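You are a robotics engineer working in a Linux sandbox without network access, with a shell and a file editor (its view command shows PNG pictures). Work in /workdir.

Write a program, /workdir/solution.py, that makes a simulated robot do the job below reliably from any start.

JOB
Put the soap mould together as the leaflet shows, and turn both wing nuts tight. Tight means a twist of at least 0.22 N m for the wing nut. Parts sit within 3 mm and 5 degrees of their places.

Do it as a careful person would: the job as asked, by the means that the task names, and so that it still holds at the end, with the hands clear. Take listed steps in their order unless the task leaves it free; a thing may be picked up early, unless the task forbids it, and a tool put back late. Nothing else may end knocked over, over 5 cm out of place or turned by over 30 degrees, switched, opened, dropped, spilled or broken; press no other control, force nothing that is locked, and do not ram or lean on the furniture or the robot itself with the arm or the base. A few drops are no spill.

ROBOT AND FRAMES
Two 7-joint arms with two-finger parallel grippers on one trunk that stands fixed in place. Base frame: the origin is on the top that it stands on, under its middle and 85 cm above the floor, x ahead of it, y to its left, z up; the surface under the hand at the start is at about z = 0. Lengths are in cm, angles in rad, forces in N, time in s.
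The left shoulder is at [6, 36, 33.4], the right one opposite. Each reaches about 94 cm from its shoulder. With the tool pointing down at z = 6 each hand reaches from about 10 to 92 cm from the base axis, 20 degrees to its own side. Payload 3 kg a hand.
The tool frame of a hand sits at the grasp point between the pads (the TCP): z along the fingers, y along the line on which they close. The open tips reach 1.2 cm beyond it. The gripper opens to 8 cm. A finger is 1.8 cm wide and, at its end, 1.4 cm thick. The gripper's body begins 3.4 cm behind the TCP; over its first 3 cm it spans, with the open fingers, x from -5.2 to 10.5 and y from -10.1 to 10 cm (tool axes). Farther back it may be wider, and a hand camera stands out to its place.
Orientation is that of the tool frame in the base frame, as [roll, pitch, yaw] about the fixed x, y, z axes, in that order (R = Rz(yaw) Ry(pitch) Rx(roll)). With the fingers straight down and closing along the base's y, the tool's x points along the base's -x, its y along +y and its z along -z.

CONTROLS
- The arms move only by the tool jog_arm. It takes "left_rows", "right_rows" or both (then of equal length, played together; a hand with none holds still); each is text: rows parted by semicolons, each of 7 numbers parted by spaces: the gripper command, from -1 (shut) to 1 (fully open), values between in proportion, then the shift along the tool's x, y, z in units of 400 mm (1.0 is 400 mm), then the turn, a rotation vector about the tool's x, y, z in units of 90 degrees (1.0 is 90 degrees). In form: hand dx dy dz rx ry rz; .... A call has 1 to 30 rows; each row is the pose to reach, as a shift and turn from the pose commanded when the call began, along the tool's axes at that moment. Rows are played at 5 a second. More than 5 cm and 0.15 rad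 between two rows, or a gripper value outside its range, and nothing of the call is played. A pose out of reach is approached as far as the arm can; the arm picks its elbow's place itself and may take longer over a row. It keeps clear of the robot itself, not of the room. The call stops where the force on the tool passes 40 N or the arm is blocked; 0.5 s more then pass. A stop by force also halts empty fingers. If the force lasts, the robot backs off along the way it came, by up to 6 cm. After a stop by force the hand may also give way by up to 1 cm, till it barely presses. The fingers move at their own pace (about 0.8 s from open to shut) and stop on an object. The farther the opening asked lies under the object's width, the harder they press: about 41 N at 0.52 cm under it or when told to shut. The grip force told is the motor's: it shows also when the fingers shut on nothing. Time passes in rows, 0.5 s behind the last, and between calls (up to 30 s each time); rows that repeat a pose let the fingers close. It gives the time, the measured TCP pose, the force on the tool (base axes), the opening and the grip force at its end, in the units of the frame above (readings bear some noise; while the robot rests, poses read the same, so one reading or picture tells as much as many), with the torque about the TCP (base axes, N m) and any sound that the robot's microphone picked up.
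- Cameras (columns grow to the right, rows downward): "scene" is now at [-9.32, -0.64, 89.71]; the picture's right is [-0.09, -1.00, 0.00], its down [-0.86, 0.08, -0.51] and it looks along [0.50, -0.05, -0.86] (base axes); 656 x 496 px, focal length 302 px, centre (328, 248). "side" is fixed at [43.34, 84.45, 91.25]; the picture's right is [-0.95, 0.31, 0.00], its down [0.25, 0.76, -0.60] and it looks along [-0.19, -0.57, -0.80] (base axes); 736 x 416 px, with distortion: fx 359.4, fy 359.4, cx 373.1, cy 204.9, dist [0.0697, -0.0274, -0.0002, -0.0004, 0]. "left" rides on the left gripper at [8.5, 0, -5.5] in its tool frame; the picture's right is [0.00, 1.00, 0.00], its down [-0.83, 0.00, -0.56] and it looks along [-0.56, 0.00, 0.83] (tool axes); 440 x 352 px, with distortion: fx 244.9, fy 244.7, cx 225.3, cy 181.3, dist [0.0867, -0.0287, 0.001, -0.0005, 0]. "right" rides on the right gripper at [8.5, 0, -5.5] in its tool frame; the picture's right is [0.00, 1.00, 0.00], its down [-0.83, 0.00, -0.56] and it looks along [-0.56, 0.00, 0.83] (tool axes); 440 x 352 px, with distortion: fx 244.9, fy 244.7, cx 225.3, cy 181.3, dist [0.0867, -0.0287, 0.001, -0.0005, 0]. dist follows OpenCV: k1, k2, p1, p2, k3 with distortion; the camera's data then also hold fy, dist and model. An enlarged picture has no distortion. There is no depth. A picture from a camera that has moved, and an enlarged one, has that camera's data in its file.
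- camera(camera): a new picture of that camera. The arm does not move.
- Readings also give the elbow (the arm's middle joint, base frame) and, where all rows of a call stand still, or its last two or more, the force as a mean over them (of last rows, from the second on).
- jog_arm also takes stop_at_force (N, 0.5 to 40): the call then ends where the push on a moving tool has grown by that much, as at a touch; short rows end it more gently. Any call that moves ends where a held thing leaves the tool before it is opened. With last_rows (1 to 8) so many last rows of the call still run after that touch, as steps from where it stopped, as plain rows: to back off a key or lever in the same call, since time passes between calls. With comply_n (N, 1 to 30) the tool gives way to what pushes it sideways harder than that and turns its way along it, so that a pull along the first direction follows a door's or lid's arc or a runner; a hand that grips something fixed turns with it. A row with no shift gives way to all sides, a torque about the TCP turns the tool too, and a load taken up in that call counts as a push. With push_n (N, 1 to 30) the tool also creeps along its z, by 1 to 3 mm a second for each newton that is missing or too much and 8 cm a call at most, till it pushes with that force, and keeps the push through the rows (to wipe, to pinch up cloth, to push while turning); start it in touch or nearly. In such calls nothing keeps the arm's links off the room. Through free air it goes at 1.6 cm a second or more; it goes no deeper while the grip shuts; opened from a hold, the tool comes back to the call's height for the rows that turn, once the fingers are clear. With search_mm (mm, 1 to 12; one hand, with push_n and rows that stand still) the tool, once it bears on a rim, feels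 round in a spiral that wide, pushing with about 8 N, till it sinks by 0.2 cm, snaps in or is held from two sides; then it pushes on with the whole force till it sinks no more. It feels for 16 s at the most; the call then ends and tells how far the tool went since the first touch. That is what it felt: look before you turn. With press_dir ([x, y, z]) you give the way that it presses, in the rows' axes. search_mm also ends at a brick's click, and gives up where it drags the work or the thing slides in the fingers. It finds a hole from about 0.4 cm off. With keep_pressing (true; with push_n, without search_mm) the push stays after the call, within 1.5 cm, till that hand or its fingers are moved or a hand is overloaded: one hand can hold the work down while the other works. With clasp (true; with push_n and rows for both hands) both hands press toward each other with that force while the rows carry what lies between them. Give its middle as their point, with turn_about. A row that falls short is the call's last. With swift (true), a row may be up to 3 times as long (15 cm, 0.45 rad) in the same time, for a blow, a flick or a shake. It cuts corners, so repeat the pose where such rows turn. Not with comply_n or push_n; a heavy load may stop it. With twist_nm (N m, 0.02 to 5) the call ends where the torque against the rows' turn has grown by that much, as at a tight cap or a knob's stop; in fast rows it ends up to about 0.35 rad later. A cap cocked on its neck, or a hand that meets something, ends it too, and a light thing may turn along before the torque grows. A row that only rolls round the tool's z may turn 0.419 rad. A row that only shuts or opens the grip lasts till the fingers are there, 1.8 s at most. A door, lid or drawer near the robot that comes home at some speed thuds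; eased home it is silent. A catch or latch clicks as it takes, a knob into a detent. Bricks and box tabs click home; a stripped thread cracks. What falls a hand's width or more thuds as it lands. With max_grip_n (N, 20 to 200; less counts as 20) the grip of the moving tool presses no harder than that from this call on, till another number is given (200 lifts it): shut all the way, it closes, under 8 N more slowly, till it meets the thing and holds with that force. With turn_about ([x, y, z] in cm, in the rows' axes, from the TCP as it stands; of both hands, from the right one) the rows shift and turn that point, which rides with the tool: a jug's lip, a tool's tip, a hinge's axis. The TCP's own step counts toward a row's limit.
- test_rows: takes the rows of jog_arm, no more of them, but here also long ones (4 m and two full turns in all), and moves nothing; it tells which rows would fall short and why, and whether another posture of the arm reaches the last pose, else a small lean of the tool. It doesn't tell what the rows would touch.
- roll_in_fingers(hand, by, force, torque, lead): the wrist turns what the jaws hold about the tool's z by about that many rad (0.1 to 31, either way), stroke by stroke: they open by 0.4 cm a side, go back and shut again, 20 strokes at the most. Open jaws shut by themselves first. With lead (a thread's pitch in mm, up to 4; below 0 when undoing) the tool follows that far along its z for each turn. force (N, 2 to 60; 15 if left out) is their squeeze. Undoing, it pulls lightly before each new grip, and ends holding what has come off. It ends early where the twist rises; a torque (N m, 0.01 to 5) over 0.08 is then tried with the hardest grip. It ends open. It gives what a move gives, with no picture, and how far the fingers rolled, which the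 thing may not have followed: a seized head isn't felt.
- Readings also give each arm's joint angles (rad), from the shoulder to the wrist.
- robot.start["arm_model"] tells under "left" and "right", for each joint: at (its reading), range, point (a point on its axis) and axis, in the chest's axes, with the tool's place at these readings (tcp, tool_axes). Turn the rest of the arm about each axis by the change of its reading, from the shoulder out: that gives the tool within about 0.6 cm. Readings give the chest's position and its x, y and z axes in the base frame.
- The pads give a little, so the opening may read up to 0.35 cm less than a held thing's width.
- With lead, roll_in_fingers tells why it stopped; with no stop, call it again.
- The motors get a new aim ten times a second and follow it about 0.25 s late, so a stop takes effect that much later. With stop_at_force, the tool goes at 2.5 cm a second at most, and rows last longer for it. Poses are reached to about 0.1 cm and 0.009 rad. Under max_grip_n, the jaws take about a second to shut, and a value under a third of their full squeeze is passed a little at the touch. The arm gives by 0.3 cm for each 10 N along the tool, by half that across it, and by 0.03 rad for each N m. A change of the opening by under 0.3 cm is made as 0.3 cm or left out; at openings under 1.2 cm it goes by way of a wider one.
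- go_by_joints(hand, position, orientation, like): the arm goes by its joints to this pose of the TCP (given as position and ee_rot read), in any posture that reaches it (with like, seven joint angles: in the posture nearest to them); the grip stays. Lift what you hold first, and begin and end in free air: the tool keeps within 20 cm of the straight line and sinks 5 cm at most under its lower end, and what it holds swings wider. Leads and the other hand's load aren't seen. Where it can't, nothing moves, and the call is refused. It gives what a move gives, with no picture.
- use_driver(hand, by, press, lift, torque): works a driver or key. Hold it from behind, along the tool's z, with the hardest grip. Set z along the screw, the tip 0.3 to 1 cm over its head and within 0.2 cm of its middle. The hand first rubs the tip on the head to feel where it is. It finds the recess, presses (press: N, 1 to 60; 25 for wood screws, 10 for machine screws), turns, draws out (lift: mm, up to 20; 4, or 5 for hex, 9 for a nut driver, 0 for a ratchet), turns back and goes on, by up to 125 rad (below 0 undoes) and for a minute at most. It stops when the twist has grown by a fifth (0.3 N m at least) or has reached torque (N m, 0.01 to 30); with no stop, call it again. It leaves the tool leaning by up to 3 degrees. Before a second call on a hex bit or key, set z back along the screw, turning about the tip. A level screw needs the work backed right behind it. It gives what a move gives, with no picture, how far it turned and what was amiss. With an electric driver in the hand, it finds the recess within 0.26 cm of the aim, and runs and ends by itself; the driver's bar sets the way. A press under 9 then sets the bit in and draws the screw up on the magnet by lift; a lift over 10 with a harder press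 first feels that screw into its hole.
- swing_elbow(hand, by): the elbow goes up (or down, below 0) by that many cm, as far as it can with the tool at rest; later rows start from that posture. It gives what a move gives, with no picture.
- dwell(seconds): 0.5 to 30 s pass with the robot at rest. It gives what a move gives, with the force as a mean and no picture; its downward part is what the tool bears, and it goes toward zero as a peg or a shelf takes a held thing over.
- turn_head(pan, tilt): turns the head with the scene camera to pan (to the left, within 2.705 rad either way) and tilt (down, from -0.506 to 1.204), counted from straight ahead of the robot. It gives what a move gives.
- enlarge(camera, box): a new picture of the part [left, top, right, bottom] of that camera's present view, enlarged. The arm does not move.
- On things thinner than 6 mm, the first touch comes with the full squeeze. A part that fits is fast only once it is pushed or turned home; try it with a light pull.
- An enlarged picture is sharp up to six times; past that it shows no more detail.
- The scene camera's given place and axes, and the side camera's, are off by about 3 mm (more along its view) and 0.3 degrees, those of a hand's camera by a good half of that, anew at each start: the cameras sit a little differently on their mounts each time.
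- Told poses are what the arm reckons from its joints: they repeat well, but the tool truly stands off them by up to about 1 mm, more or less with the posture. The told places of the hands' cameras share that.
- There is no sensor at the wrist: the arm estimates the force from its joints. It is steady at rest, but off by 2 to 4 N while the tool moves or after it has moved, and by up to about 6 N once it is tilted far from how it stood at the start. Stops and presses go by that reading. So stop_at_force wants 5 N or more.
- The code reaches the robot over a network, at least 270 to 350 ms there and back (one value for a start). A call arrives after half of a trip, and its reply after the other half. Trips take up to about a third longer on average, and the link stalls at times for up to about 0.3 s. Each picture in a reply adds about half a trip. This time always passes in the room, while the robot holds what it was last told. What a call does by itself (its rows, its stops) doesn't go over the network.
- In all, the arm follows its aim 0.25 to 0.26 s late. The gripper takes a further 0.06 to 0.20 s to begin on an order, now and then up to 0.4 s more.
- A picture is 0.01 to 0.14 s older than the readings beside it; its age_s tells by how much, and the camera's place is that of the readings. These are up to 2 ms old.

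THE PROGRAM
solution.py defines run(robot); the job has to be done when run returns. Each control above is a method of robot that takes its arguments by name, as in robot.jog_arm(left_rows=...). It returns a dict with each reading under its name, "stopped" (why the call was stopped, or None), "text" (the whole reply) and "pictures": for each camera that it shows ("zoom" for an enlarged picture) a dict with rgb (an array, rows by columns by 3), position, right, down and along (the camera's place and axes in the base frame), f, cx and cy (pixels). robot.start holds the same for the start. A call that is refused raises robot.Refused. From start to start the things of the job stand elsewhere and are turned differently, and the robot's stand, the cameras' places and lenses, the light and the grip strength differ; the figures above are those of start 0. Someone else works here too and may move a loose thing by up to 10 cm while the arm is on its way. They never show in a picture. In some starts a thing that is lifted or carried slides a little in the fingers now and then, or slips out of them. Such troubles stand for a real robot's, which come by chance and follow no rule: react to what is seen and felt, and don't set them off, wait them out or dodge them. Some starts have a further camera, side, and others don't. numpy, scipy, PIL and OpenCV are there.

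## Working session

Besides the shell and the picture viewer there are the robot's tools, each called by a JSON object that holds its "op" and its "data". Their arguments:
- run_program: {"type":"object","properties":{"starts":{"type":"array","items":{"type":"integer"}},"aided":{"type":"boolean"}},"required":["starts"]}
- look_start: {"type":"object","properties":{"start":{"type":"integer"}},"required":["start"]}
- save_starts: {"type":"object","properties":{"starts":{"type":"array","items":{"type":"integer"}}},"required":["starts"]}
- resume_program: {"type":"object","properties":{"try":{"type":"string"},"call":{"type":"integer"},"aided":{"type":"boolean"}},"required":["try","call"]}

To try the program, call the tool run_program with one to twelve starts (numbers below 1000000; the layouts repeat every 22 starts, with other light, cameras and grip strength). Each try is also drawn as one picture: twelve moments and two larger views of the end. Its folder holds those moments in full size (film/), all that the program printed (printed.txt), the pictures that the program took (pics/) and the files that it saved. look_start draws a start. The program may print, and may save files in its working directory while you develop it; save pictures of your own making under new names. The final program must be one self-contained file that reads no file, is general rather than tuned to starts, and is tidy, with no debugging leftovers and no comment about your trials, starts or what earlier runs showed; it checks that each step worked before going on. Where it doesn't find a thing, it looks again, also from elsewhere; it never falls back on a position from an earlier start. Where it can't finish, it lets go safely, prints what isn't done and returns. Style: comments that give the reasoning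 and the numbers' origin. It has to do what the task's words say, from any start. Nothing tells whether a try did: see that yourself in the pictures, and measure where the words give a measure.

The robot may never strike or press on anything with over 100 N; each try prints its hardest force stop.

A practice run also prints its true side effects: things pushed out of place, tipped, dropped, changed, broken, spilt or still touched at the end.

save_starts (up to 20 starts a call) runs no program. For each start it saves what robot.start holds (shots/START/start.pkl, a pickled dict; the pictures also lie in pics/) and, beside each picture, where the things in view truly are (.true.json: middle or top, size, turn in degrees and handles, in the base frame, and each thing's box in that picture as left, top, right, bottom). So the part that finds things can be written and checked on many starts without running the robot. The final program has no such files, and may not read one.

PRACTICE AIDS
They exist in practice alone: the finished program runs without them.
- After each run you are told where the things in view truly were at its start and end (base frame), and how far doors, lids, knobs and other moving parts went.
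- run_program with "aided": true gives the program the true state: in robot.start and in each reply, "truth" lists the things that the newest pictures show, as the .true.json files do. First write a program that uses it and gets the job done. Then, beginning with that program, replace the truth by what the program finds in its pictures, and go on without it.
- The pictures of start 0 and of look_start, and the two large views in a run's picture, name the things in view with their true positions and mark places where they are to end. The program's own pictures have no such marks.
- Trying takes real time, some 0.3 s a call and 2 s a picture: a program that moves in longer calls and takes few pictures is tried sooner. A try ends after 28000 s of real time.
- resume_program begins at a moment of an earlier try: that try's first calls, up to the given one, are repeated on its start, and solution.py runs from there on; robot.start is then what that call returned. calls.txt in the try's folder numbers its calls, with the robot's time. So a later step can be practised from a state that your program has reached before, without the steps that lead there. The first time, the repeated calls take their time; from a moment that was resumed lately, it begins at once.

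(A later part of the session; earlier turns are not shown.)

{"op": "run_program", "data": {"starts": [89,92,93,94,95,97,100,101]}}

```text
start 89: the program ran to its end; ended at 2250 s after 1058 calls; force stops 0; side effects: none; picture: runs/037_start89/film.png
truly, at the start (base frame, cm): mould side middle [33.3, 23.8, 3.7], turned 0.0 degrees; mould side middle [33.3, 16.0, 3.7], turned 0.0 degrees; long divider middle [33.3, 19.9, 3.7], turned 0.0 degrees; mould end middle [25.0, -30.9, 3.1], turned -88.0 degrees; mould end middle [35.3, -22.0, 3.4], turned 0.0 degrees; cross divider middle [35.3, -24.9, 3.4], turned 0.0 degrees; cross divider middle [35.3, -27.6, 3.4], turned 0.0 degrees; cross divider middle [35.3, -30.3, 3.4], turned 0.0 degrees; clamp block middle [23.1, 8.1, 3.6], turned -90.0 degrees; clamp block middle [23.6, -9.2, 3.6], turned -35.0 degrees; wing nut middle [42.8, -17.9, 1.7], turned -23.0 degrees; wing nut middle [24.8, -16.6, 1.7], turned 2.0 degrees; sprayer pump handle middle [63.0, 2.0, 24.1], slid to 0.0 (shut 0.0, open 9.0); sprayer trigger button middle [63.0, -3.8, 21.0], slid to -0.0 (shut 0.0, open 0.4); shutter crank middle [70.1, -28.0, 38.4], turned to 0.0 degrees (shut 0.0, open 360.0); grater drum middle [38.0, -43.0, 13.5], turned to 0.0 degrees (shut 0.0, open 360.0)
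truly, at the end (base frame, cm): mould side middle [30.8, -1.9, 4.6], turned 90.0 degrees; mould side middle [42.4, -2.0, 4.6], turned -90.0 degrees; long divider middle [36.6, -2.0, 4.6], turned -90.0 degrees; mould end middle [36.6, -10.8, 4.9], turned 0.0 degrees; mould end middle [36.6, 6.8, 4.9], turned -180.0 degrees; cross divider middle [36.6, -2.0, 4.9], turned 0.0 degrees; cross divider middle [36.6, 2.3, 4.9], turned 0.0 degrees; cross divider middle [36.6, -6.2, 4.9], turned 180.0 degrees; clamp block middle [36.6, -12.7, 5.4], turned -90.0 degrees; clamp block middle [36.7, 8.9, 5.4], turned 90.0 degrees; wing nut middle [36.6, -13.3, 9.1], turned -93.0 degrees; wing nut middle [36.7, 9.5, 9.1], turned 11.0 degrees; water pitcher middle [28.6, 74.0, 8.5], turned -125.0 degrees; detergent pump middle [64.0, 73.0, 22.9], slid to -0.0 (shut 0.0, open 1.3); softener pump middle [64.0, 59.0, 22.9], slid to -0.0 (shut 0.0, open 1.3); grater drum middle [38.0, -43.0, 13.5], turned to 0.0 degrees (shut 0.0, open 360.0)
truly, parts that move: sprayer pump handle slides from 0 (shut) to 90 (open) mm: 0 at the start, 0 to 0 on the way, 0 at the end; sprayer trigger button slides from 0 (shut) to 4 (open) mm: -0 at the start, -0 to -0 on the way, -0 at the end; shutter crank turns from 0 (shut) to 360 (open) degrees: 0 at the start, 0 to 0 on the way, 0 at the end; grater drum turns from 0 (shut) to 360 (open) degrees: 0 at the start, 0 to 0 on the way, 0 at the end; stain spray trigger turns from 0 (shut) to 18 (open) degrees: -0 at the start, -0 to -0 on the way, -0 at the end; soap flaker crank turns from 0 (shut) to 360 (open) degrees: 0 at the start, 0 to 0 on the way, 0 at the end; flake drawer slides from 0 (shut) to 80 (open) mm: 0 at the start, 0 to 0 on the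 way, 0 at the end; detergent pump slides from 0 (shut) to 13 (open) mm: -0 at the start, -0 to -0 on the way, -0 at the end
The mould is together and both wing nuts are tight.
calls 1054 t 2249.7 cpu 479 MB 389

start 92: the program ran to its end; ended at 1242 s after 628 calls; force stops 0; side effects: none; picture: runs/037_start92/film.png
truly, at the start (base frame, cm): mould side middle [28.3, 28.8, 3.7], turned 0.0 degrees; mould side middle [28.3, 21.0, 3.7], turned 0.0 degrees; long divider middle [28.3, 24.9, 3.7], turned 0.0 degrees; mould end middle [30.3, -13.7, 3.4], turned 0.0 degrees; mould end middle [30.3, -17.0, 3.4], turned 0.0 degrees; cross divider middle [30.3, -19.9, 3.4], turned 0.0 degrees; cross divider middle [30.3, -22.6, 3.4], turned 0.0 degrees; cross divider middle [30.3, -25.3, 3.4], turned 0.0 degrees; clamp block middle [18.1, 13.2, 3.6], turned -90.0 degrees; clamp block middle [18.4, -24.6, 3.6], turned -92.0 degrees; wing nut middle [16.2, -15.3, 1.7], turned 177.0 degrees; wing nut middle [17.6, -7.1, 1.7], turned -102.0 degrees; sprayer pump handle middle [58.0, 7.0, 24.1], slid to 0.0 (shut 0.0, open 9.0); sprayer trigger button middle [58.0, 1.2, 21.0], slid to -0.0 (shut 0.0, open 0.4); stain spray trigger middle [45.3, 20.3, 18.3], turned to -0.0 degrees (shut 0.0, open 18.0); pressure sprayer middle [58.0, 6.3, 10.5], turned 90.0 degrees
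truly, at the end (base frame, cm): mould side middle [25.9, 3.2, 4.6], turned 90.0 degrees; mould side middle [37.5, 3.1, 4.6], turned -90.0 degrees; long divider middle [31.6, 3.2, 4.6], turned -90.0 degrees; mould end middle [31.7, 12.0, 4.9], turned 179.0 degrees; mould end middle [31.6, -5.6, 4.9], turned 0.0 degrees; cross divider middle [31.7, 3.2, 4.9], turned -1.0 degrees; cross divider middle [31.7, 7.4, 4.9], turned 180.0 degrees; cross divider middle [31.6, -1.1, 4.9], turned 179.0 degrees; clamp block middle [31.8, 13.9, 5.4], turned 90.0 degrees; clamp block middle [31.6, -7.7, 5.4], turned -90.0 degrees; wing nut middle [31.6, -8.2, 9.1], turned 131.0 degrees; wing nut middle [31.8, 14.6, 9.1], turned -165.0 degrees; detergent pump middle [59.0, 78.0, 22.9], slid to -0.0 (shut 0.0, open 1.3); softener pump middle [59.0, 64.0, 22.9], slid to -0.0 (shut 0.0, open 1.3); water pitcher middle [23.6, 79.0, 8.5], turned -125.0 degrees; hand-crank washer lid middle [47.8, 105.0, 24.0], turned to -0.0 degrees (shut 0.0, open 100.0)
truly, parts that move: sprayer pump handle slides from 0 (shut) to 90 (open) mm: 0 at the start, 0 to 0 on the way, 0 at the end; sprayer trigger button slides from 0 (shut) to 4 (open) mm: -0 at the start, -0 to -0 on the way, -0 at the end; stain spray trigger turns from 0 (shut) to 18 (open) degrees: -0 at the start, -0 to -0 on the way, -0 at the end; grater drum turns from 0 (shut) to 360 (open) degrees: 0 at the start, 0 to 0 on the way, 0 at the end; shutter crank turns from 0 (shut) to 360 (open) degrees: 0 at the start, 0 to 0 on the way, 0 at the end; soap flaker crank turns from 0 (shut) to 360 (open) degrees: 0 at the start, 0 to 0 on the way, 0 at the end; flake drawer slides from 0 (shut) to 80 (open) mm: 0 at the start, 0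 to 0 on the way, 0 at the end; softener pump slides from 0 (shut) to 13 (open) mm: -0 at the start, -0 to -0 on the way, -0 at the end
The mould is together and both wing nuts are tight.
calls 628 t 1242.3 cpu 121 MB 335

start 93: the program ran to its end; ended at 1477 s after 745 calls; force stops 0; side effects: none; picture: runs/037_start93/film.png
truly, at the start (base frame, cm): mould side middle [33.3, 23.8, 3.7], turned 0.0 degrees; mould side middle [33.3, 16.0, 3.7], turned 0.0 degrees; long divider middle [33.3, 19.9, 3.7], turned 0.0 degrees; mould end middle [35.3, -18.7, 3.4], turned 0.0 degrees; mould end middle [35.3, -22.0, 3.4], turned 0.0 degrees; cross divider middle [35.3, -24.9, 3.4], turned 0.0 degrees; cross divider middle [35.3, -27.6, 3.4], turned 0.0 degrees; cross divider middle [35.3, -30.3, 3.4], turned 0.0 degrees; clamp block middle [23.1, 8.2, 3.6], turned -90.0 degrees; clamp block middle [23.1, 0.2, 3.6], turned -90.0 degrees; wing nut middle [19.0, -25.4, 0.8], turned 171.0 degrees; wing nut middle [23.9, -10.0, 1.7], turned -8.0 degrees; sprayer pump handle middle [63.0, 2.0, 24.1], slid to 0.0 (shut 0.0, open 9.0); stain spray trigger middle [50.3, 15.3, 18.3], turned to -0.0 degrees (shut 0.0, open 18.0); shutter crank middle [70.1, -28.0, 38.4], turned to 0.0 degrees (shut 0.0, open 360.0); stain spray middle [53.5, 15.8, 11.8], turned -170.0 degrees
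truly, at the end (base frame, cm): mould side middle [30.9, -1.7, 4.6], turned -91.0 degrees; mould side middle [42.5, -1.9, 4.6], turned -91.0 degrees; long divider middle [36.7, -1.8, 4.6], turned -91.0 degrees; mould end middle [36.8, 7.0, 4.9], turned 180.0 degrees; mould end middle [36.6, -10.5, 4.9], turned -1.0 degrees; cross divider middle [36.8, -1.8, 4.9], turned 0.0 degrees; cross divider middle [36.8, 2.4, 4.9], turned 0.0 degrees; cross divider middle [36.7, -6.0, 4.9], turned 179.0 degrees; clamp block middle [36.9, 8.9, 5.4], turned 90.0 degrees; clamp block middle [36.7, -12.6, 5.4], turned -91.0 degrees; wing nut middle [36.6, -13.2, 9.1], turned -81.0 degrees; wing nut middle [36.8, 9.6, 9.1], turned -136.0 degrees; water pitcher middle [28.6, 74.0, 8.5], turned -125.0 degrees; hand-crank washer lid middle [52.8, 100.0, 24.0], turned to -0.0 degrees (shut 0.0, open 100.0); detergent pump middle [64.0, 73.0, 22.9], slid to -0.0 (shut 0.0, open 1.3); softener pump middle [64.0, 59.0, 22.9], slid to -0.0 (shut 0.0, open 1.3)
truly, parts that move: sprayer pump handle slides from 0 (shut) to 90 (open) mm: 0 at the start, 0 to 0 on the way, 0 at the end; stain spray trigger turns from 0 (shut) to 18 (open) degrees: -0 at the start, -0 to -0 on the way, -0 at the end; shutter crank turns from 0 (shut) to 360 (open) degrees: 0 at the start, 0 to 0 on the way, 0 at the end; soap flaker crank turns from 0 (shut) to 360 (open) degrees: 0 at the start, 0 to 0 on the way, 0 at the end; grater drum turns from 0 (shut) to 360 (open) degrees: 0 at the start, 0 to 0 on the way, 0 at the end; softener pump slides from 0 (shut) to 13 (open) mm: -0 at the start, -0 to -0 on the way, -0 at the end; washer crank turns from 0 (shut) to 360 (open) degrees: -0 at the start,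 -0 to -0 on the way, -0 at the end; flake drawer slides from 0 (shut) to 80 (open) mm: 0 at the start, 0 to 0 on the way, 0 at the end
Not done: a clamp block does not show in its seat. Steps left: clamp block.
calls 745 t 1477.0 cpu 178 MB 354

start 94: the program ran to its end; ended at 1153 s after 613 calls; force stops 0; side effects: none; picture: runs/037_start94/film.png
truly, at the start (base frame, cm): mould side middle [33.3, 33.8, 3.7], turned 0.0 degrees; mould side middle [33.3, 26.0, 3.7], turned 0.0 degrees; long divider middle [33.3, 29.9, 3.7], turned 0.0 degrees; mould end middle [35.3, -8.7, 3.4], turned 0.0 degrees; mould end middle [35.3, -12.0, 3.4], turned 0.0 degrees; cross divider middle [35.3, -14.9, 3.4], turned 0.0 degrees; cross divider middle [35.3, -17.6, 3.4], turned 0.0 degrees; cross divider middle [35.3, -20.3, 3.4], turned 0.0 degrees; clamp block middle [23.1, 18.2, 3.6], turned -90.0 degrees; clamp block middle [16.2, -14.3, 1.3], turned 53.0 degrees; wing nut middle [18.9, -10.4, 0.8], turned 20.0 degrees; wing nut middle [24.9, 0.6, 1.7], turned -166.0 degrees; stain spray trigger middle [50.3, 25.3, 18.3], turned to -0.0 degrees (shut 0.0, open 18.0); stain spray middle [53.5, 25.8, 11.8], turned -170.0 degrees; sprayer pump handle middle [63.0, 12.0, 24.1], slid to 0.0 (shut 0.0, open 9.0); shutter crank middle [70.1, -18.0, 38.4], turned to 0.0 degrees (shut 0.0, open 360.0)
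truly, at the end (base frame, cm): mould side middle [30.8, 8.2, 4.6], turned 90.0 degrees; mould side middle [42.4, 8.2, 4.6], turned -90.0 degrees; long divider middle [36.6, 8.2, 4.6], turned -90.0 degrees; mould end middle [36.6, 16.9, 4.9], turned 0.0 degrees; mould end middle [36.5, -0.7, 4.9], turned 0.0 degrees; cross divider middle [36.6, 8.1, 4.9], turned 0.0 degrees; cross divider middle [36.6, 12.3, 4.9], turned 180.0 degrees; cross divider middle [36.6, 3.9, 4.9], turned 180.0 degrees; clamp block middle [36.7, 18.8, 5.4], turned 90.0 degrees; clamp block middle [36.6, -2.6, 5.4], turned -90.0 degrees; wing nut middle [36.6, -3.3, 9.1], turned 61.0 degrees; wing nut middle [36.7, 19.5, 9.1], turned -147.0 degrees; water pitcher middle [28.6, 84.0, 8.5], turned -125.0 degrees; softener pump middle [64.0, 69.0, 22.9], slid to -0.0 (shut 0.0, open 1.3); detergent pump middle [64.0, 83.0, 22.9], slid to -0.0 (shut 0.0, open 1.3); soap mould leaflet middle [47.4, 57.8, 13.3], turned -90.0 degrees
truly, parts that move: stain spray trigger turns from 0 (shut) to 18 (open) degrees: -0 at the start, -0 to -0 on the way, -0 at the end; sprayer pump handle slides from 0 (shut) to 90 (open) mm: 0 at the start, 0 to 0 on the way, 0 at the end; shutter crank turns from 0 (shut) to 360 (open) degrees: 0 at the start, 0 to 0 on the way, 0 at the end; grater drum turns from 0 (shut) to 360 (open) degrees: 0 at the start, 0 to 0 on the way, 0 at the end; sprayer trigger button slides from 0 (shut) to 4 (open) mm: -0 at the start, -0 to -0 on the way, -0 at the end; soap flaker crank turns from 0 (shut) to 360 (open) degrees: 0 at the start, 0 to 0 on the way, 0 at the end; flake drawer slides from 0 (shut) to 80 (open) mm: 0 at the start, 0 to 0 on the way, 0 at the end; softener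 pump slides from 0 (shut) to 13 (open) mm: -0 at the start, -0 to -0 on the way, -0 at the end
The mould is together and both wing nuts are tight.
calls 613 t 1152.8 cpu 125 MB 298

start 95: the program ran to its end; ended at 1360 s after 661 calls; force stops 0; side effects: none; picture: runs/037_start95/film.png
truly, at the start (base frame, cm): mould side middle [33.3, 23.8, 3.7], turned 0.0 degrees; mould side middle [33.3, 16.0, 3.7], turned 0.0 degrees; long divider middle [33.3, 19.9, 3.7], turned 0.0 degrees; mould end middle [35.3, -18.7, 3.4], turned 0.0 degrees; mould end middle [24.5, -29.7, 3.1], turned 94.0 degrees; cross divider middle [35.3, -24.9, 3.4], turned 0.0 degrees; cross divider middle [35.3, -27.6, 3.4], turned 0.0 degrees; cross divider middle [35.3, -30.3, 3.4], turned 0.0 degrees; clamp block middle [23.1, 8.2, 3.6], turned -90.0 degrees; clamp block middle [16.5, -24.8, 1.3], turned 100.0 degrees; wing nut middle [23.1, -8.0, 2.0], turned -90.0 degrees; wing nut middle [24.2, -17.2, 1.7], turned -136.0 degrees; sprayer pump handle middle [63.0, 2.0, 24.1], slid to 0.0 (shut 0.0, open 9.0); sprayer trigger button middle [63.0, -3.8, 21.0], slid to -0.0 (shut 0.0, open 0.4); grater drum middle [38.0, -43.0, 13.5], turned to 0.0 degrees (shut 0.0, open 360.0); sprayer vent button middle [66.4, 2.0, 19.0], slid to -0.0 (shut 0.0, open 0.4)
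truly, at the end (base frame, cm): mould side middle [30.9, -1.7, 4.6], turned 90.0 degrees; mould side middle [42.5, -1.8, 4.6], turned -90.0 degrees; long divider middle [36.7, -1.7, 4.6], turned -90.0 degrees; mould end middle [36.7, 7.0, 4.9], turned 180.0 degrees; mould end middle [36.6, -10.6, 4.9], turned 180.0 degrees; cross divider middle [36.7, -1.8, 4.9], turned 0.0 degrees; cross divider middle [36.8, 2.5, 4.9], turned 0.0 degrees; cross divider middle [36.7, -5.9, 4.9], turned 180.0 degrees; clamp block middle [36.7, 9.1, 5.4], turned 90.0 degrees; clamp block middle [36.7, -12.5, 5.4], turned -90.0 degrees; wing nut middle [36.7, 9.7, 9.1], turned -90.0 degrees; wing nut middle [36.6, -13.1, 9.1], turned 17.0 degrees; water pitcher middle [28.6, 74.0, 8.5], turned -125.0 degrees; hand-crank washer lid middle [52.8, 100.0, 24.0], turned to -0.0 degrees (shut 0.0, open 100.0); detergent pump middle [64.0, 73.0, 22.9], slid to -0.0 (shut 0.0, open 1.3); softener pump middle [64.0, 59.0, 22.9], slid to -0.0 (shut 0.0, open 1.3)
truly, parts that move: sprayer pump handle slides from 0 (shut) to 90 (open) mm: 0 at the start, 0 to 0 on the way, 0 at the end; sprayer trigger button slides from 0 (shut) to 4 (open) mm: -0 at the start, -0 to -0 on the way, -0 at the end; grater drum turns from 0 (shut) to 360 (open) degrees: 0 at the start, 0 to 0 on the way, 0 at the end; sprayer vent button slides from 0 (shut) to 4 (open) mm: -0 at the start, -0 to -0 on the way, -0 at the end; stain spray trigger turns from 0 (shut) to 18 (open) degrees: -0 at the start, -0 to -0 on the way, -0 at the end; soap flaker crank turns from 0 (shut) to 360 (open) degrees: 0 at the start, 0 to 0 on the way, 0 at the end; flake drawer slides from 0 (shut) to 80 (open) mm: 0 at the start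, 0 to 0 on the way, 0 at the end; softener pump slides from 0 (shut) to 13 (open) mm: -0 at the start, -0 to -0 on the way, -0 at the end
The mould is together and both wing nuts are tight.
calls 660 t 1359.8 cpu 103 MB 299

start 97: the program ran to its end; ended at 1131 s after 591 calls; force stops 0; side effects: none; picture: runs/037_start97/film.png
truly, at the start (base frame, cm): mould side middle [33.3, 23.8, 3.7], turned 0.0 degrees; mould side middle [33.3, 16.0, 3.7], turned 0.0 degrees; long divider middle [33.3, 19.9, 3.7], turned 0.0 degrees; mould end middle [29.6, -18.6, 3.3], turned 179.0 degrees; mould end middle [35.3, -22.0, 3.4], turned 0.0 degrees; cross divider middle [35.3, -24.9, 3.4], turned 0.0 degrees; cross divider middle [35.3, -27.6, 3.4], turned 0.0 degrees; cross divider middle [35.3, -30.3, 3.4], turned 0.0 degrees; clamp block middle [23.1, 8.2, 3.6], turned -90.0 degrees; clamp block middle [23.1, 0.2, 3.6], turned -90.0 degrees; wing nut middle [19.3, -14.3, 1.0], turned 84.0 degrees; wing nut middle [21.5, -29.5, 1.7], turned -59.0 degrees; sprayer pump handle middle [63.0, 2.0, 24.1], slid to 0.0 (shut 0.0, open 9.0); shutter crank middle [70.1, -28.0, 38.4], turned to 0.0 degrees (shut 0.0, open 360.0); sprayer vent button middle [66.4, 2.0, 19.0], slid to -0.0 (shut 0.0, open 0.4); sprayer trigger button middle [63.0, -3.8, 21.0], slid to -0.0 (shut 0.0, open 0.4)
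truly, at the end (base frame, cm): mould side middle [31.0, -1.8, 4.6], turned 90.0 degrees; mould side middle [42.6, -1.9, 4.6], turned 90.0 degrees; long divider middle [36.8, -1.8, 4.6], turned -90.0 degrees; mould end middle [36.9, 7.0, 4.9], turned -1.0 degrees; mould end middle [36.7, -10.7, 4.9], turned -1.0 degrees; cross divider middle [36.8, -1.8, 4.9], turned -1.0 degrees; cross divider middle [36.8, 2.4, 4.9], turned 0.0 degrees; cross divider middle [36.7, -6.0, 4.9], turned 179.0 degrees; clamp block middle [36.9, 8.9, 5.4], turned 89.0 degrees; clamp block middle [36.6, -12.5, 5.4], turned -91.0 degrees; wing nut middle [36.8, 9.6, 9.1], turned -87.0 degrees; wing nut middle [36.7, -13.2, 9.1], turned -118.0 degrees; water pitcher middle [28.6, 74.0, 8.5], turned -125.0 degrees; hand-crank washer lid middle [52.8, 100.0, 24.0], turned to -0.0 degrees (shut 0.0, open 100.0); detergent pump middle [64.0, 73.0, 22.9], slid to -0.0 (shut 0.0, open 1.3); softener pump middle [64.0, 59.0, 22.9], slid to -0.0 (shut 0.0, open 1.3)
truly, parts that move: sprayer pump handle slides from 0 (shut) to 90 (open) mm: 0 at the start, 0 to 0 on the way, 0 at the end; shutter crank turns from 0 (shut) to 360 (open) degrees: 0 at the start, 0 to 0 on the way, 0 at the end; sprayer vent button slides from 0 (shut) to 4 (open) mm: -0 at the start, -0 to -0 on the way, -0 at the end; sprayer trigger button slides from 0 (shut) to 4 (open) mm: -0 at the start, -0 to -0 on the way, -0 at the end; stain spray trigger turns from 0 (shut) to 18 (open) degrees: -0 at the start, -0 to -0 on the way, -0 at the end; soap flaker crank turns from 0 (shut) to 360 (open) degrees: 0 at the start, 0 to 0 on the way, 0 at the end; flake drawer slides from 0 (shut) to 80 (open) mm: 0 at the start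, 0 to 0 on the way, 0 at the end; softener pump slides from 0 (shut) to 13 (open) mm: -0 at the start, -0 to -0 on the way, -0 at the end
The mould is together and both wing nuts are tight.
calls 589 t 1130.4 cpu 116 MB 297

start 100: the program ran to its end; ended at 1130 s after 574 calls; force stops 0; side effects: none; picture: runs/037_start100/film.png
truly, at the start (base frame, cm): mould side middle [28.3, 23.8, 3.7], turned 0.0 degrees; mould side middle [28.3, 16.0, 3.7], turned 0.0 degrees; long divider middle [28.3, 19.9, 3.7], turned 0.0 degrees; mould end middle [19.5, -24.5, 3.1], turned 87.0 degrees; mould end middle [30.3, -22.0, 3.4], turned 0.0 degrees; cross divider middle [30.3, -24.9, 3.4], turned 0.0 degrees; cross divider middle [30.3, -27.6, 3.4], turned 0.0 degrees; cross divider middle [30.3, -30.3, 3.4], turned 0.0 degrees; clamp block middle [18.1, 8.2, 3.6], turned -90.0 degrees; clamp block middle [18.1, 0.2, 3.6], turned -90.0 degrees; wing nut middle [20.9, -12.6, 1.7], turned -71.0 degrees; wing nut middle [15.2, -13.4, 1.7], turned 158.0 degrees; sprayer pump handle middle [58.0, 2.0, 24.1], slid to 0.0 (shut 0.0, open 9.0); stain spray trigger middle [45.3, 15.3, 18.3], turned to -0.0 degrees (shut 0.0, open 18.0); sprayer trigger button middle [58.0, -3.8, 21.0], slid to -0.0 (shut 0.0, open 0.4); grater drum middle [33.0, -43.0, 13.5], turned to 0.0 degrees (shut 0.0, open 360.0)
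truly, at the end (base frame, cm): mould side middle [26.0, -1.7, 4.6], turned -90.0 degrees; mould side middle [37.6, -1.7, 4.6], turned -90.0 degrees; long divider middle [31.8, -1.7, 4.6], turned -90.0 degrees; mould end middle [31.9, -10.5, 4.9], turned 0.0 degrees; mould end middle [31.9, 7.1, 4.9], turned -180.0 degrees; cross divider middle [31.9, -1.7, 4.9], turned 0.0 degrees; cross divider middle [31.9, 2.5, 4.9], turned 0.0 degrees; cross divider middle [31.9, -5.8, 4.9], turned 180.0 degrees; clamp block middle [31.8, 9.0, 5.4], turned 90.0 degrees; clamp block middle [31.8, -12.5, 5.4], turned -90.0 degrees; wing nut middle [31.8, -13.1, 9.1], turned -48.0 degrees; wing nut middle [31.8, 9.7, 9.1], turned 107.0 degrees; detergent pump middle [59.0, 73.0, 22.9], slid to -0.0 (shut 0.0, open 1.3); hand-crank washer lid middle [47.8, 100.0, 24.0], turned to -0.0 degrees (shut 0.0, open 100.0); water pitcher middle [23.6, 74.0, 8.5], turned -125.0 degrees; softener pump middle [59.0, 59.0, 22.9], slid to -0.0 (shut 0.0, open 1.3)
truly, parts that move: sprayer pump handle slides from 0 (shut) to 90 (open) mm: 0 at the start, 0 to 0 on the way, 0 at the end; stain spray trigger turns from 0 (shut) to 18 (open) degrees: -0 at the start, -0 to -0 on the way, -0 at the end; sprayer trigger button slides from 0 (shut) to 4 (open) mm: -0 at the start, -0 to -0 on the way, -0 at the end; grater drum turns from 0 (shut) to 360 (open) degrees: 0 at the start, 0 to 0 on the way, 0 at the end; soap flaker crank turns from 0 (shut) to 360 (open) degrees: 0 at the start, 0 to 0 on the way, 0 at the end; flake drawer slides from 0 (shut) to 80 (open) mm: 0 at the start, 0 to 0 on the way, 0 at the end; softener pump slides from 0 (shut) to 13 (open) mm: -0 at the start, -0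 to -0 on the way, -0 at the end; detergent pump slides from 0 (shut) to 13 (open) mm: -0 at the start, -0 to -0 on the way, -0 at the end
The mould is together and both wing nuts are tight.
calls 574 t 1129.7 cpu 89 MB 298

start 101: the program ran to its end; ended at 1167 s after 600 calls; force stops 0; side effects: none; picture: runs/037_start101/film.png
truly, at the start (base frame, cm): mould side middle [33.3, 18.8, 3.7], turned 0.0 degrees; mould side middle [33.3, 11.0, 3.7], turned 0.0 degrees; long divider middle [33.3, 14.9, 3.7], turned 0.0 degrees; mould end middle [35.3, -23.7, 3.4], turned 0.0 degrees; mould end middle [18.8, -26.8, 3.0], turned -6.0 degrees; cross divider middle [35.3, -29.9, 3.4], turned 0.0 degrees; cross divider middle [35.3, -32.6, 3.4], turned 0.0 degrees; cross divider middle [35.3, -35.3, 3.4], turned 0.0 degrees; clamp block middle [23.1, 3.2, 3.6], turned -90.0 degrees; clamp block middle [23.1, -4.8, 3.6], turned -90.0 degrees; wing nut middle [22.1, -19.9, 1.7], turned -158.0 degrees; wing nut middle [25.0, -33.7, 1.7], turned 96.0 degrees; stain spray trigger middle [50.3, 10.3, 18.3], turned to -0.0 degrees (shut 0.0, open 18.0); sprayer pump handle middle [63.0, -3.0, 24.1], slid to 0.0 (shut 0.0, open 9.0); shutter crank middle [70.1, -33.0, 38.4], turned to 0.0 degrees (shut 0.0, open 360.0); sprayer trigger button middle [63.0, -8.8, 21.0], slid to -0.0 (shut 0.0, open 0.4)
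truly, at the end (base frame, cm): mould side middle [31.0, -6.9, 4.6], turned 90.0 degrees; mould side middle [42.5, -7.0, 4.6], turned -90.0 degrees; long divider middle [36.8, -6.9, 4.6], turned -90.0 degrees; mould end middle [36.8, 1.9, 4.9], turned 0.0 degrees; mould end middle [36.8, -15.7, 4.9], turned 0.0 degrees; cross divider middle [36.7, -6.9, 4.9], turned 0.0 degrees; cross divider middle [36.8, -2.8, 4.9], turned 0.0 degrees; cross divider middle [36.8, -11.2, 4.9], turned 0.0 degrees; clamp block middle [36.7, -17.6, 5.4], turned -90.0 degrees; clamp block middle [36.8, 3.8, 5.4], turned 90.0 degrees; wing nut middle [36.8, 4.5, 9.1], turned -75.0 degrees; wing nut middle [36.7, -18.3, 9.1], turned -120.0 degrees; hand-crank washer lid middle [52.8, 95.0, 24.0], turned to -0.0 degrees (shut 0.0, open 100.0); water pitcher middle [28.6, 69.0, 8.5], turned -125.0 degrees; detergent pump middle [64.0, 68.0, 22.9], slid to -0.0 (shut 0.0, open 1.3); grater drum middle [38.0, -48.0, 13.5], turned to 0.0 degrees (shut 0.0, open 360.0)
truly, parts that move: stain spray trigger turns from 0 (shut) to 18 (open) degrees: -0 at the start, -0 to -0 on the way, -0 at the end; sprayer pump handle slides from 0 (shut) to 90 (open) mm: 0 at the start, 0 to 0 on the way, 0 at the end; shutter crank turns from 0 (shut) to 360 (open) degrees: 0 at the start, 0 to 0 on the way, 0 at the end; sprayer trigger button slides from 0 (shut) to 4 (open) mm: -0 at the start, -0 to -0 on the way, -0 at the end; charger lid turns from 0 (shut) to 100 (open) degrees: -0 at the start, -0 to -0 on the way, -0 at the end; soap flaker crank turns from 0 (shut) to 360 (open) degrees: 0 at the start, 0 to 0 on the way, 0 at the end; flake drawer slides from 0 (shut) to 80 (open) mm: 0 at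 the start, 0 to 0 on the way, 0 at the end; softener pump slides from 0 (shut) to 13 (open) mm: -0 at the start, -0 to -0 on the way, -0 at the end
The mould is together and both wing nuts are tight.
calls 595 t 1166.6 cpu 115 MB 302
```

```bash
cd /workdir && for s in 89 92 93 94 95 97 100 101; do echo == $s; P="SETBACK|drag [lr]|hand_over|passed its" dev/lg 037_start$s | cut -c1-170 | head -40; done; grep -h "WHOLE\|INSPECT" runs/037_start93/log.txt | tail -8 | cut -c1-600; grep -h WHOLE runs/037*/log.txt | awk '{k=$4; print k, $(NF-1), $NF}' | paste - - | awk '{m=($2>$5)?$2:$5; if(!($1 in lo)||m<lo[$1])lo[$1]=m} END{for(k in lo)print k,lo[k]}'
```

```text
== 89
 299 542.6 recover SETBACK the left arm was stopped on its way: stopped (left hand): the held thing left the tool; the commanded pose is now the measured one
 318 574.4 drag left nut c-11.5 at[ 0.01 2.23 -0.39] w0.00 tilt 0->0 from [-22.08 -19.11 1.37] r[122.6 -0.2 86.2] to [-20.58 -16.51 1.37] r[122.6 -0.2 86.2]
 346 660.8 recover SETBACK the nut is not in the fingers
 439 893.9 recover SETBACK the left arm was stopped on its way: stopped (left hand): the held thing left the tool; the commanded pose is now the measured one
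 463 951.5 recover SETBACK the nut is not in the fingers
 476 986.9 recover SETBACK the nut is not in the fingers
 489 1021.4 recover SETBACK the nut is not in the fingers
 502 1056.5 recover SETBACK the nut is not in the fingers
 515 1092.3 recover SETBACK the nut is not in the fingers
 529 1129.9 recover SETBACK the nut is not in the fingers
 542 1167.7 recover SETBACK the nut is not in the fingers
 555 1205.0 recover SETBACK the nut is not in the fingers
 574 1259.4 recover SETBACK the nut is not in the fingers
 592 1310.5 recover SETBACK the nut is not in the fingers
 697 1512.9 drag left nut c-6.6 at[-0.63 2.21 1.04] w0.00 tilt 0->0 from [ 6.47 -15.21 1.75] r[ 90. 16. -22.6] to [ 6.49 -21.21 1.75] r[ 90. 16. -22.6]
 727 1581.1 drag left nut c-6.8 at[-0.63 2.21 1.04] w0.00 tilt 0->0 from [ 6.62 -15.3 1.75] r[ 90. 16. -22.9] to [ 6.63 -21.3 1.75] r[ 90. 16. -22.9]
 752 1635.2 drag left nut c-7.1 at[-0.63 2.21 1.03] w0.00 tilt 0->0 from [ 6.67 -15.67 1.75] r[ 90. 16. -23.3] to [ 6.69 -21.67 1.75] r[ 90. 16. -23.3]
 777 1687.8 drag left nut c-7.1 at[-0.63 2.21 1.03] w0.00 tilt 0->0 from [ 6.69 -15.78 1.75] r[ 90. 16. -23.3] to [ 6.71 -21.77 1.75] r[ 90. 16. -23.3]
 802 1740.9 drag left nut c-7.1 at[-0.63 2.21 1.03] w0.00 tilt 0->0 from [ 6.72 -15.88 1.75] r[ 90. 16. -23.2] to [ 6.73 -21.88 1.75] r[ 90. 16. -23.2]
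 827 1793.9 drag left nut c-7.1 at[-0.63 2.21 1.03] w0.00 tilt 0->0 from [ 6.77 -16.18 1.75] r[ 90. 16. -23.2] to [ 6.78 -22.18 1.75] r[ 90. 16. -23.2]
 852 1846.8 drag left nut c-7.5 at[-0.63 2.21 1.04] w0.00 tilt 0->0 from [ 6.77 -16.24 1.75] r[ 90. 16. -23.3] to [ 6.78 -19.24 1.75] r[ 90. 16. -23.3]
 877 1897.7 drag left nut c-7.5 at[-0.63 2.21 1.03] w0.00 tilt 0->0 from [ 6.77 -16.32 1.75] r[ 90. 16. -23.2] to [ 6.78 -19.32 1.75] r[ 90. 16. -23.2]
== 92
 288 541.2 recover SETBACK the left arm was stopped on its way: stopped (left hand): the held thing left the tool; the commanded pose is now the measured one
== 93
 73 131.5 recover SETBACK the right arm was stopped on its way: stopped (right hand): the held thing left the tool; the commanded pose is now the measured one
 83 149.1 hand_over left side c1.6 at[-6.4 0. 0.35] w1.20 tilt -1->-73 from [-10.52 0.37 8.07] r[160.9 -0.8 90.2] to [ 1.53 3.55 38.84] r[165.5 -72.1 -76. ] => right side
 94 174.2 recover SETBACK the side is not in the fingers
 121 220.7 recover SETBACK no hand gets at the side
 121 220.7 hand_over left side c1.0 at[-2.1 0. 0.35] w1.20 tilt 1->76 from [-10.17 -0.53 7.14] r[159.1 -15.1 95.7] to [ 1.31 4.31 36. ] r[ 73.2 -85.6 17. ] => right side 
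 128 235.1 recover SETBACK the side is not in the fingers
 193 362.9 recover SETBACK no hand gets at the side
 222 410.4 recover SETBACK the long divider was not found by the fingers
 439 840.1 recover SETBACK the left arm was stopped on its way: stopped (left hand): the held thing left the tool; the commanded pose is now the measured one
 594 1161.6 drag left nut c-10.0 at[-0.63 2.21 1.04] w0.00 tilt 0->0 from [-17.73 -24.82 0.85] r[ 90. 16. 172.1] to [-22.76 -16.18 0.85] r[ 90. 16. 172.1]
== 94
== 95
 111 232.2 recover SETBACK the long divider does not stand in its seat
 124 256.8 recover SETBACK the long divider is no longer where it was
 269 517.3 recover SETBACK the right arm was stopped on its way: stopped (right hand): the held thing left the tool; the commanded pose is now the measured one
 283 542.2 recover SETBACK the right arm does not reach there
 314 626.4 hand_over left clamp block c0.9 at[0. 0.56 0.89] w3.60 tilt -20->-51 from [-17.69 -21.91 1.33] r[ 90. 0. -80.] to [-4.48 4.34 24.13] r[59.1 -8.5 19.4] => right
 485 1007.6 recover SETBACK the nut is not in the fingers
 526 1092.3 recover SETBACK the nut does not lie in the fingers as it should
== 97
 54 104.8 recover SETBACK the right arm was stopped on its way: stopped (right hand): the held thing left the tool; the commanded pose is now the measured one
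== 100
== 101
 735 1456.4 WHOLE cross divider 0.92 0.05
 739 1463.3 WHOLE cross divider 0.81 0.06
 739 1463.3 WHOLE cross divider 0.84 0.08
 739 1463.3 WHOLE cross divider 0.85 0.04
 739 1463.3 WHOLE cross divider 0.84 0.05
 739 1463.3 WHOLE clamp block 0.62 0.02
 739 1463.3 WHOLE clamp block 0.57 0.03
 743 1469.5 INSPECT side 0.00/0.07 side 0.00/0.01 side 0.68/0.09 side 0.81/0.09 end 0.00/0.04 end 0.00/0.04 end 0.70/0.03 end 0.70/0.07 end 0.72/0.06 end 0.70/0.08 cross 0.00/0.03 cross 0.00/0.05 cross 0.88/0.06 cross 0.84/0.02 cross 0.81/0.06 cross 0.84/0.08 cross 0.85/0.04 cross 0.84/0.05 clamp 0.00/0.02 clamp 0.00/0.03 clamp 0.31/0.07 clamp 0.33/0.16
end 0.59
side 0.67
cross 0.76
wing 0.55
long 0.8
clamp 0.59
```

```bash
cd /workdir && P="take |SETBACK|recognise ->|plan_d" dev/lg 037_start89 285 700 | cut -c1-200 | head -70
```

```text
 289 510.5 recognise -> 0.73 [-14.8 -22.44 1.58] r[ 91.7 -15.8 161.2] 0.9s
 289 510.5 plan_detour -> NONE 4.2s
 289 510.5 plan_detour -> c10.7 7.8s
 289 510.5 take left nut c10.7 at[0.21 0.73 1.98] w4.05 tilt 40->-30 from [-14.8 -22.46 1.75] r[ 90. -16. 161.6] to [-12.65 -21. 1.22] r[ 19.3 -5.4 -74.7]
 299 542.6 recover SETBACK the left arm was stopped on its way: stopped (left hand): the held thing left the tool; the commanded pose is now the measured one
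 304 549.6 recognise -> 0.11 [-16.92 -20.52 1.49] r[-177.7 8.7 -89.5] 1.0s
 309 558.4 recognise -> 0.18 [-0.49 15.41 10.09] r[81.3 3.3 -0.9] 1.0s
 318 574.4 recognise -> 0.73 [-22.08 -19.11 1.27] r[122.6 -0.2 86.2] 1.0s
 318 574.4 plan_detour -> NONE 4.0s
 318 574.4 plan_detour -> NONE 4.5s
 318 574.4 plan_drag -> c-6.6 1.4s
 318 574.4 plan_drag -> c-11.5 8.1s
 331 617.0 recognise -> 0.65 [-21.16 -17.71 0.65] r[87.3 16.5 84.7] 1.0s
 331 617.0 plan_detour -> NONE 4.1s
 331 617.0 plan_detour -> c11.9 8.0s
 331 617.0 take left nut c11.9 at[-0.2 0.7 1.58] w4.05 tilt -20->40 from [-21.12 -17.72 0.85] r[90. 16. 85.4] to [-12.74 -20.55 1.35] r[ 29. 7.9 -43.8]
 346 660.8 recover SETBACK the nut is not in the fingers
 352 669.6 recognise -> 0.82 [-13.49 -22.48 2.12] r[123.4 -0.5 -61.5] 1.0s
 352 669.6 plan_detour -> NONE 4.2s
 352 669.6 plan_detour -> c20.4 9.9s
 352 669.6 take left nut c20.4 at[0. 0.84 1.09] w4.10 tilt -7->-10 from [-13.49 -22.48 2.27] r[123.4 -0.5 -61.5] to [-13. -14.1 2.24] r[120. -0. 0.2]
 372 716.6 recognise -> 0.73 [-13.08 -14.12 2.15] r[123.3 -0.5 0.5] 1.0s
 372 716.6 plan_detour -> NONE 4.6s
 372 716.6 plan_detour -> c20.1 10.4s
 372 716.6 take left nut c20.1 at[0. 0.84 1.09] w4.10 tilt 7->10 from [-13.08 -14.12 2.27] r[123.3 -0.5 0.5] to [-13.45 -21.78 2.24] r[120. 0. 150.2]
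 392 766.2 recognise -> 0.74 [-13.2 -21.83 2.09] r[121.3 -0.8 152.3] 1.0s
 392 766.2 plan_detour -> NONE 4.3s
 392 766.2 plan_detour -> c20.3 11.5s
 392 766.2 take left nut c20.3 at[0. 0.84 1.09] w4.10 tilt 9->10 from [-13.2 -21.83 2.25] r[121.3 -0.8 152.3] to [-13.9 -21. 2.24] r[120. -0. 90.2]
 411 813.8 recognise -> 0.80 [-13.59 -21.13 2.09] r[122.1 0.9 91.1] 0.9s
 411 813.8 plan_detour -> NONE 4.4s
 411 813.8 plan_detour -> c20.5 12.2s
 411 813.8 take left nut c20.5 at[0. 0.84 1.09] w4.10 tilt 8->10 from [-13.59 -21.13 2.26] r[122.1 0.9 91.1] to [-13.77 -21.45 2.24] r[120. 0. 120.2]
 430 861.7 recognise -> 0.81 [-13.52 -21.44 2.15] r[122.5 0.2 121.3] 0.9s
 430 861.7 plan_detour -> NONE 4.0s
 430 861.7 plan_detour -> c20.4 9.4s
 430 861.7 take left nut c20.4 at[0. 0.84 1.09] w4.10 tilt 8->10 from [-13.52 -21.44 2.27] r[122.5 0.2 121.3] to [ -9.55 -27.77 2.24] r[ 120. 0. -149.8]
 439 893.9 recover SETBACK the left arm was stopped on its way: stopped (left hand): the held thing left the tool; the commanded pose is now the measured one
 445 902.0 recognise -> 0.73 [-11.77 -24.66 1.59] r[ 92.4 14.2 164.3] 0.9s
 445 902.0 plan_detour -> NONE 3.5s
 445 902.0 plan_detour -> c12.0 10.4s
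 445 902.0 take right nut c12.0 at[-0.21 0.73 1.98] w4.05 tilt 40->-31 from [-11.81 -24.69 1.75] r[ 90. 16. 163.7] to [-12.65 21. 1.22] r[ 20. 0. -89.8]
 463 951.5 recover SETBACK the nut is not in the fingers
 469 960.0 recognise -> 0.67 [-12.84 20.92 0.9 ] r[-0.2 -0.1 -5.3] 0.9s
 469 960.0 plan_detour -> NONE 4.2s
 469 960.0 plan_detour -> c8.3 7.5s
 469 960.0 take right nut c8.3 at[-0.08 0.28 3.03] w4.05 tilt 40->30 from [-12.84 20.92 0.95] r[ 0. -0. -5.3] to [-12.82 21. 1.09] r[-10. -0. 90.2]
 476 986.9 recover SETBACK the nut is not in the fingers
 482 996.0 recognise -> 0.71 [-12.92 21.43 0.93] r[ 0.8 -1. 135.9] 0.9s
 482 996.0 plan_detour -> NONE 4.2s
 482 996.0 plan_detour -> c7.3 7.8s
 482 996.0 take right nut c7.3 at[0.08 0.28 3.03] w4.05 tilt 40->30 from [-12.92 21.43 0.95] r[ -0. 0. 135.9] to [-12.82 21. 1.09] r[-10. -0. 90.2]
 489 1021.4 recover SETBACK the nut is not in the fingers
 495 1028.7 recognise -> 0.70 [-12.96 20.72 0.91] r[ 0. -0.4 4.4] 0.9s
 495 1028.7 plan_detour -> NONE 4.1s
 495 1028.7 plan_detour -> c9.3 9.1s
 495 1028.7 take right nut c9.3 at[-0.08 0.28 3.03] w4.05 tilt 40->31 from [-12.96 20.72 0.95] r[ 0. -0. 4.4] to [-12.84 20.91 1.09] r[-9.6 2.7 76. ]
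 502 1056.5 recover SETBACK the nut is not in the fingers
 508 1065.3 recognise -> 0.72 [-12.58 21.57 0.9 ] r[ 0.9 -0.4 129. ] 0.9s
 508 1065.3 plan_detour -> NONE 4.2s
 508 1065.3 plan_detour -> c8.2 9.6s
 508 1065.3 take right nut c8.2 at[0.08 0.28 3.03] w4.05 tilt 40->30 from [-12.58 21.57 0.95] r[ -0. 0. 129.] to [-12.82 21. 1.09] r[-10. -0. 90.2]
 515 1092.3 recover SETBACK the nut is not in the fingers
 521 1100.8 recognise -> 0.59 [-12.55 20.9 0.98] r[ 2.1 -3.1 -12.3] 1.1s
 521 1100.8 plan_detour -> NONE 4.2s
 521 1100.8 plan_detour -> c8.5 9.1s
 521 1100.8 take right nut c8.5 at[-0.08 -0.28 3.03] w4.05 tilt 40->30 from [-12.55 20.9 0.95] r[ 0. -0. -12.3] to [-12.84 20.91 1.09] r[ 9.6 -2.7 -104. ]
 529 1129.9 recover SETBACK the nut is not in the fingers
 535 1138.3 recognise -> 0.63 [-12.87 20.36 0.9 ] r[ 0.8 0.3 23.8] 0.9s
 535 1138.3 plan_detour -> NONE 4.1s
```

```bash
cd /workdir && awk '$1>=697 && $1<=730' runs/037_start89/log.txt | grep -v "fit_pose\|go_ " | cut -c1-250 | head -40; P="take |SETBACK|recognise ->|plan_d" dev/lg 037_start89 870 1000 | cut -c1-200 | head
```

```text
 697 1512.9 fit_next STATE wing nut [  0.   -11.45   8.7 ]
 697 1512.9   plan_detour -> NONE 6.2s
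 697 1512.9   plan_drag -> c-6.6 1.1s
 697 1512.9   drag left wing nut c-6.6 at[-0.63  2.21  1.04] w0.00 tilt 0->0 from [  6.47 -15.21   1.75] r[ 90.   16.  -22.6] to [  6.49 -21.21   1.75] r[ 90.   16.  -22.6]
 701 1529.9     . jog l [33.31 75.38 43.5 ] F [0.8 1.1 2.2] M [-0.15  0.3  -0.05] w 0.0   
 706 1538.7     . jog l [ 42.95 -17.91   6.53] F [ 0.6 -0.2  1.8] M [ 0.05  0.34 -0.01] w 0.0   
 707 1540.6     . jog l [ 42.94 -17.97   4.51] F [1.2 0.3 1.9] M [-0.06  0.32 -0.02] w 0.0 {'stop_at_force': 8}  
 708 1544.2     . jog l [ 42.98 -18.     3.7 ] F [-0.7  1.1  2.5] M [-0.1   0.13 -0.01] w 0.0 {'stop_at_force': 8} stopped in row 14 (left hand): TOUCH; the  
 709 1548.2     . jog l [ 43.05 -23.84   2.14] F [-0.1  9.3 10.2] M [-0.18  0.06 -0.05] w 0.0 {'push_n': 7, 'press_dir': [0.0, -0.0, 1.0]}  
 710 1549.8     . jog l [ 42.87 -23.91   6.88] F [ 1.6 -0.7  0.9] M [ 0.05  0.18 -0.22] w 0.0   
 714 1556.0   recognise wing nut [ 43.06 -23.84   0.14]
 714 1556.0   recognise -> 0.03 [  4.55 -23.36   2.27] r[-76.2 -39.4  81.2] 0.9s
 714 1556.0 fit_next STATE wing nut [  0.   -11.45   8.7 ]
 718 1563.8   recognise wing nut [ 36.73 -13.25   9.69]
 718 1563.8   recognise -> 0.15 [ -1.23 -10.84  12.56] r[123.9  52.9 129.3] 0.9s
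 723 1568.6   sightings wing nut
 723 1568.6   sightings -> [([43.6, -17.6, 0.3], 0.65), ([45.3, 3.1, 4.9], 0.4), ([40.7, -13.6, 9.1], 0.39), ([38.5, -14.5, 8.6], 0.31), ([49.9, 19.0, 2.8], 0.21)] 3.7s
 727 1581.1   recognise wing nut [ 43.27 -18.52   0.44]
 727 1581.1   recognise -> 0.72 [  6.62 -15.29   1.56] r[ 89.1  15.8 -23.2] 1.0s
 727 1581.1   plan_detour -> NONE 4.5s
 727 1581.1   plan_drag -> c-6.8 1.5s
 727 1581.1   drag left wing nut c-6.8 at[-0.63  2.21  1.04] w0.00 tilt 0->0 from [  6.62 -15.3    1.75] r[ 90.   16.  -22.9] to [  6.63 -21.3    1.75] r[ 90.   16.  -22.9]
 728 1590.0     . jog l [ 43.41 -18.31  11.15] F [-0.2  0.2  1.3] M [-0.07  0.16  0.1 ] w 0.0   
 877 1897.7 recognise -> 0.73 [ 6.77 -16.31 1.58] r[ 90. 15.6 -23.2] 0.9s
 877 1897.7 plan_detour -> NONE 4.3s
 877 1897.7 plan_drag -> c-7.5 1.4s
 889 1923.5 recognise -> 0.73 [ 6.71 -17.05 1.52] r[ 88.3 17. -23.4] 0.9s
 889 1923.5 plan_detour -> c15.8 8.0s
 889 1923.5 take left nut c15.8 at[-0.22 1.23 0.73] w1.46 tilt -6->-6 from [ 6.69 -17.07 1.75] r[ 90. 16. -22.9] to [-13.51 -21.9 1.75] r[ 90. 16. 150.2]
 909 1965.6 recognise -> 0.75 [-13.67 -21.89 1.6 ] r[ 88.9 16.4 148.7] 0.8s
 909 1965.6 plan_detour -> c11.8 8.0s
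 909 1965.6 take left nut c11.8 at[-0.21 0.73 1.98] w4.05 tilt 40->-30 from [-13.65 -21.88 1.75] r[ 90. 16. 149.] to [-13. -20.65 1.22] r[ 19.3 5.4 -14.9]
 931 2014.0 recognise -> 0.72 [-13.07 -20.61 0.88] r[ -0.3 0.1 -16.4] 0.9s
```

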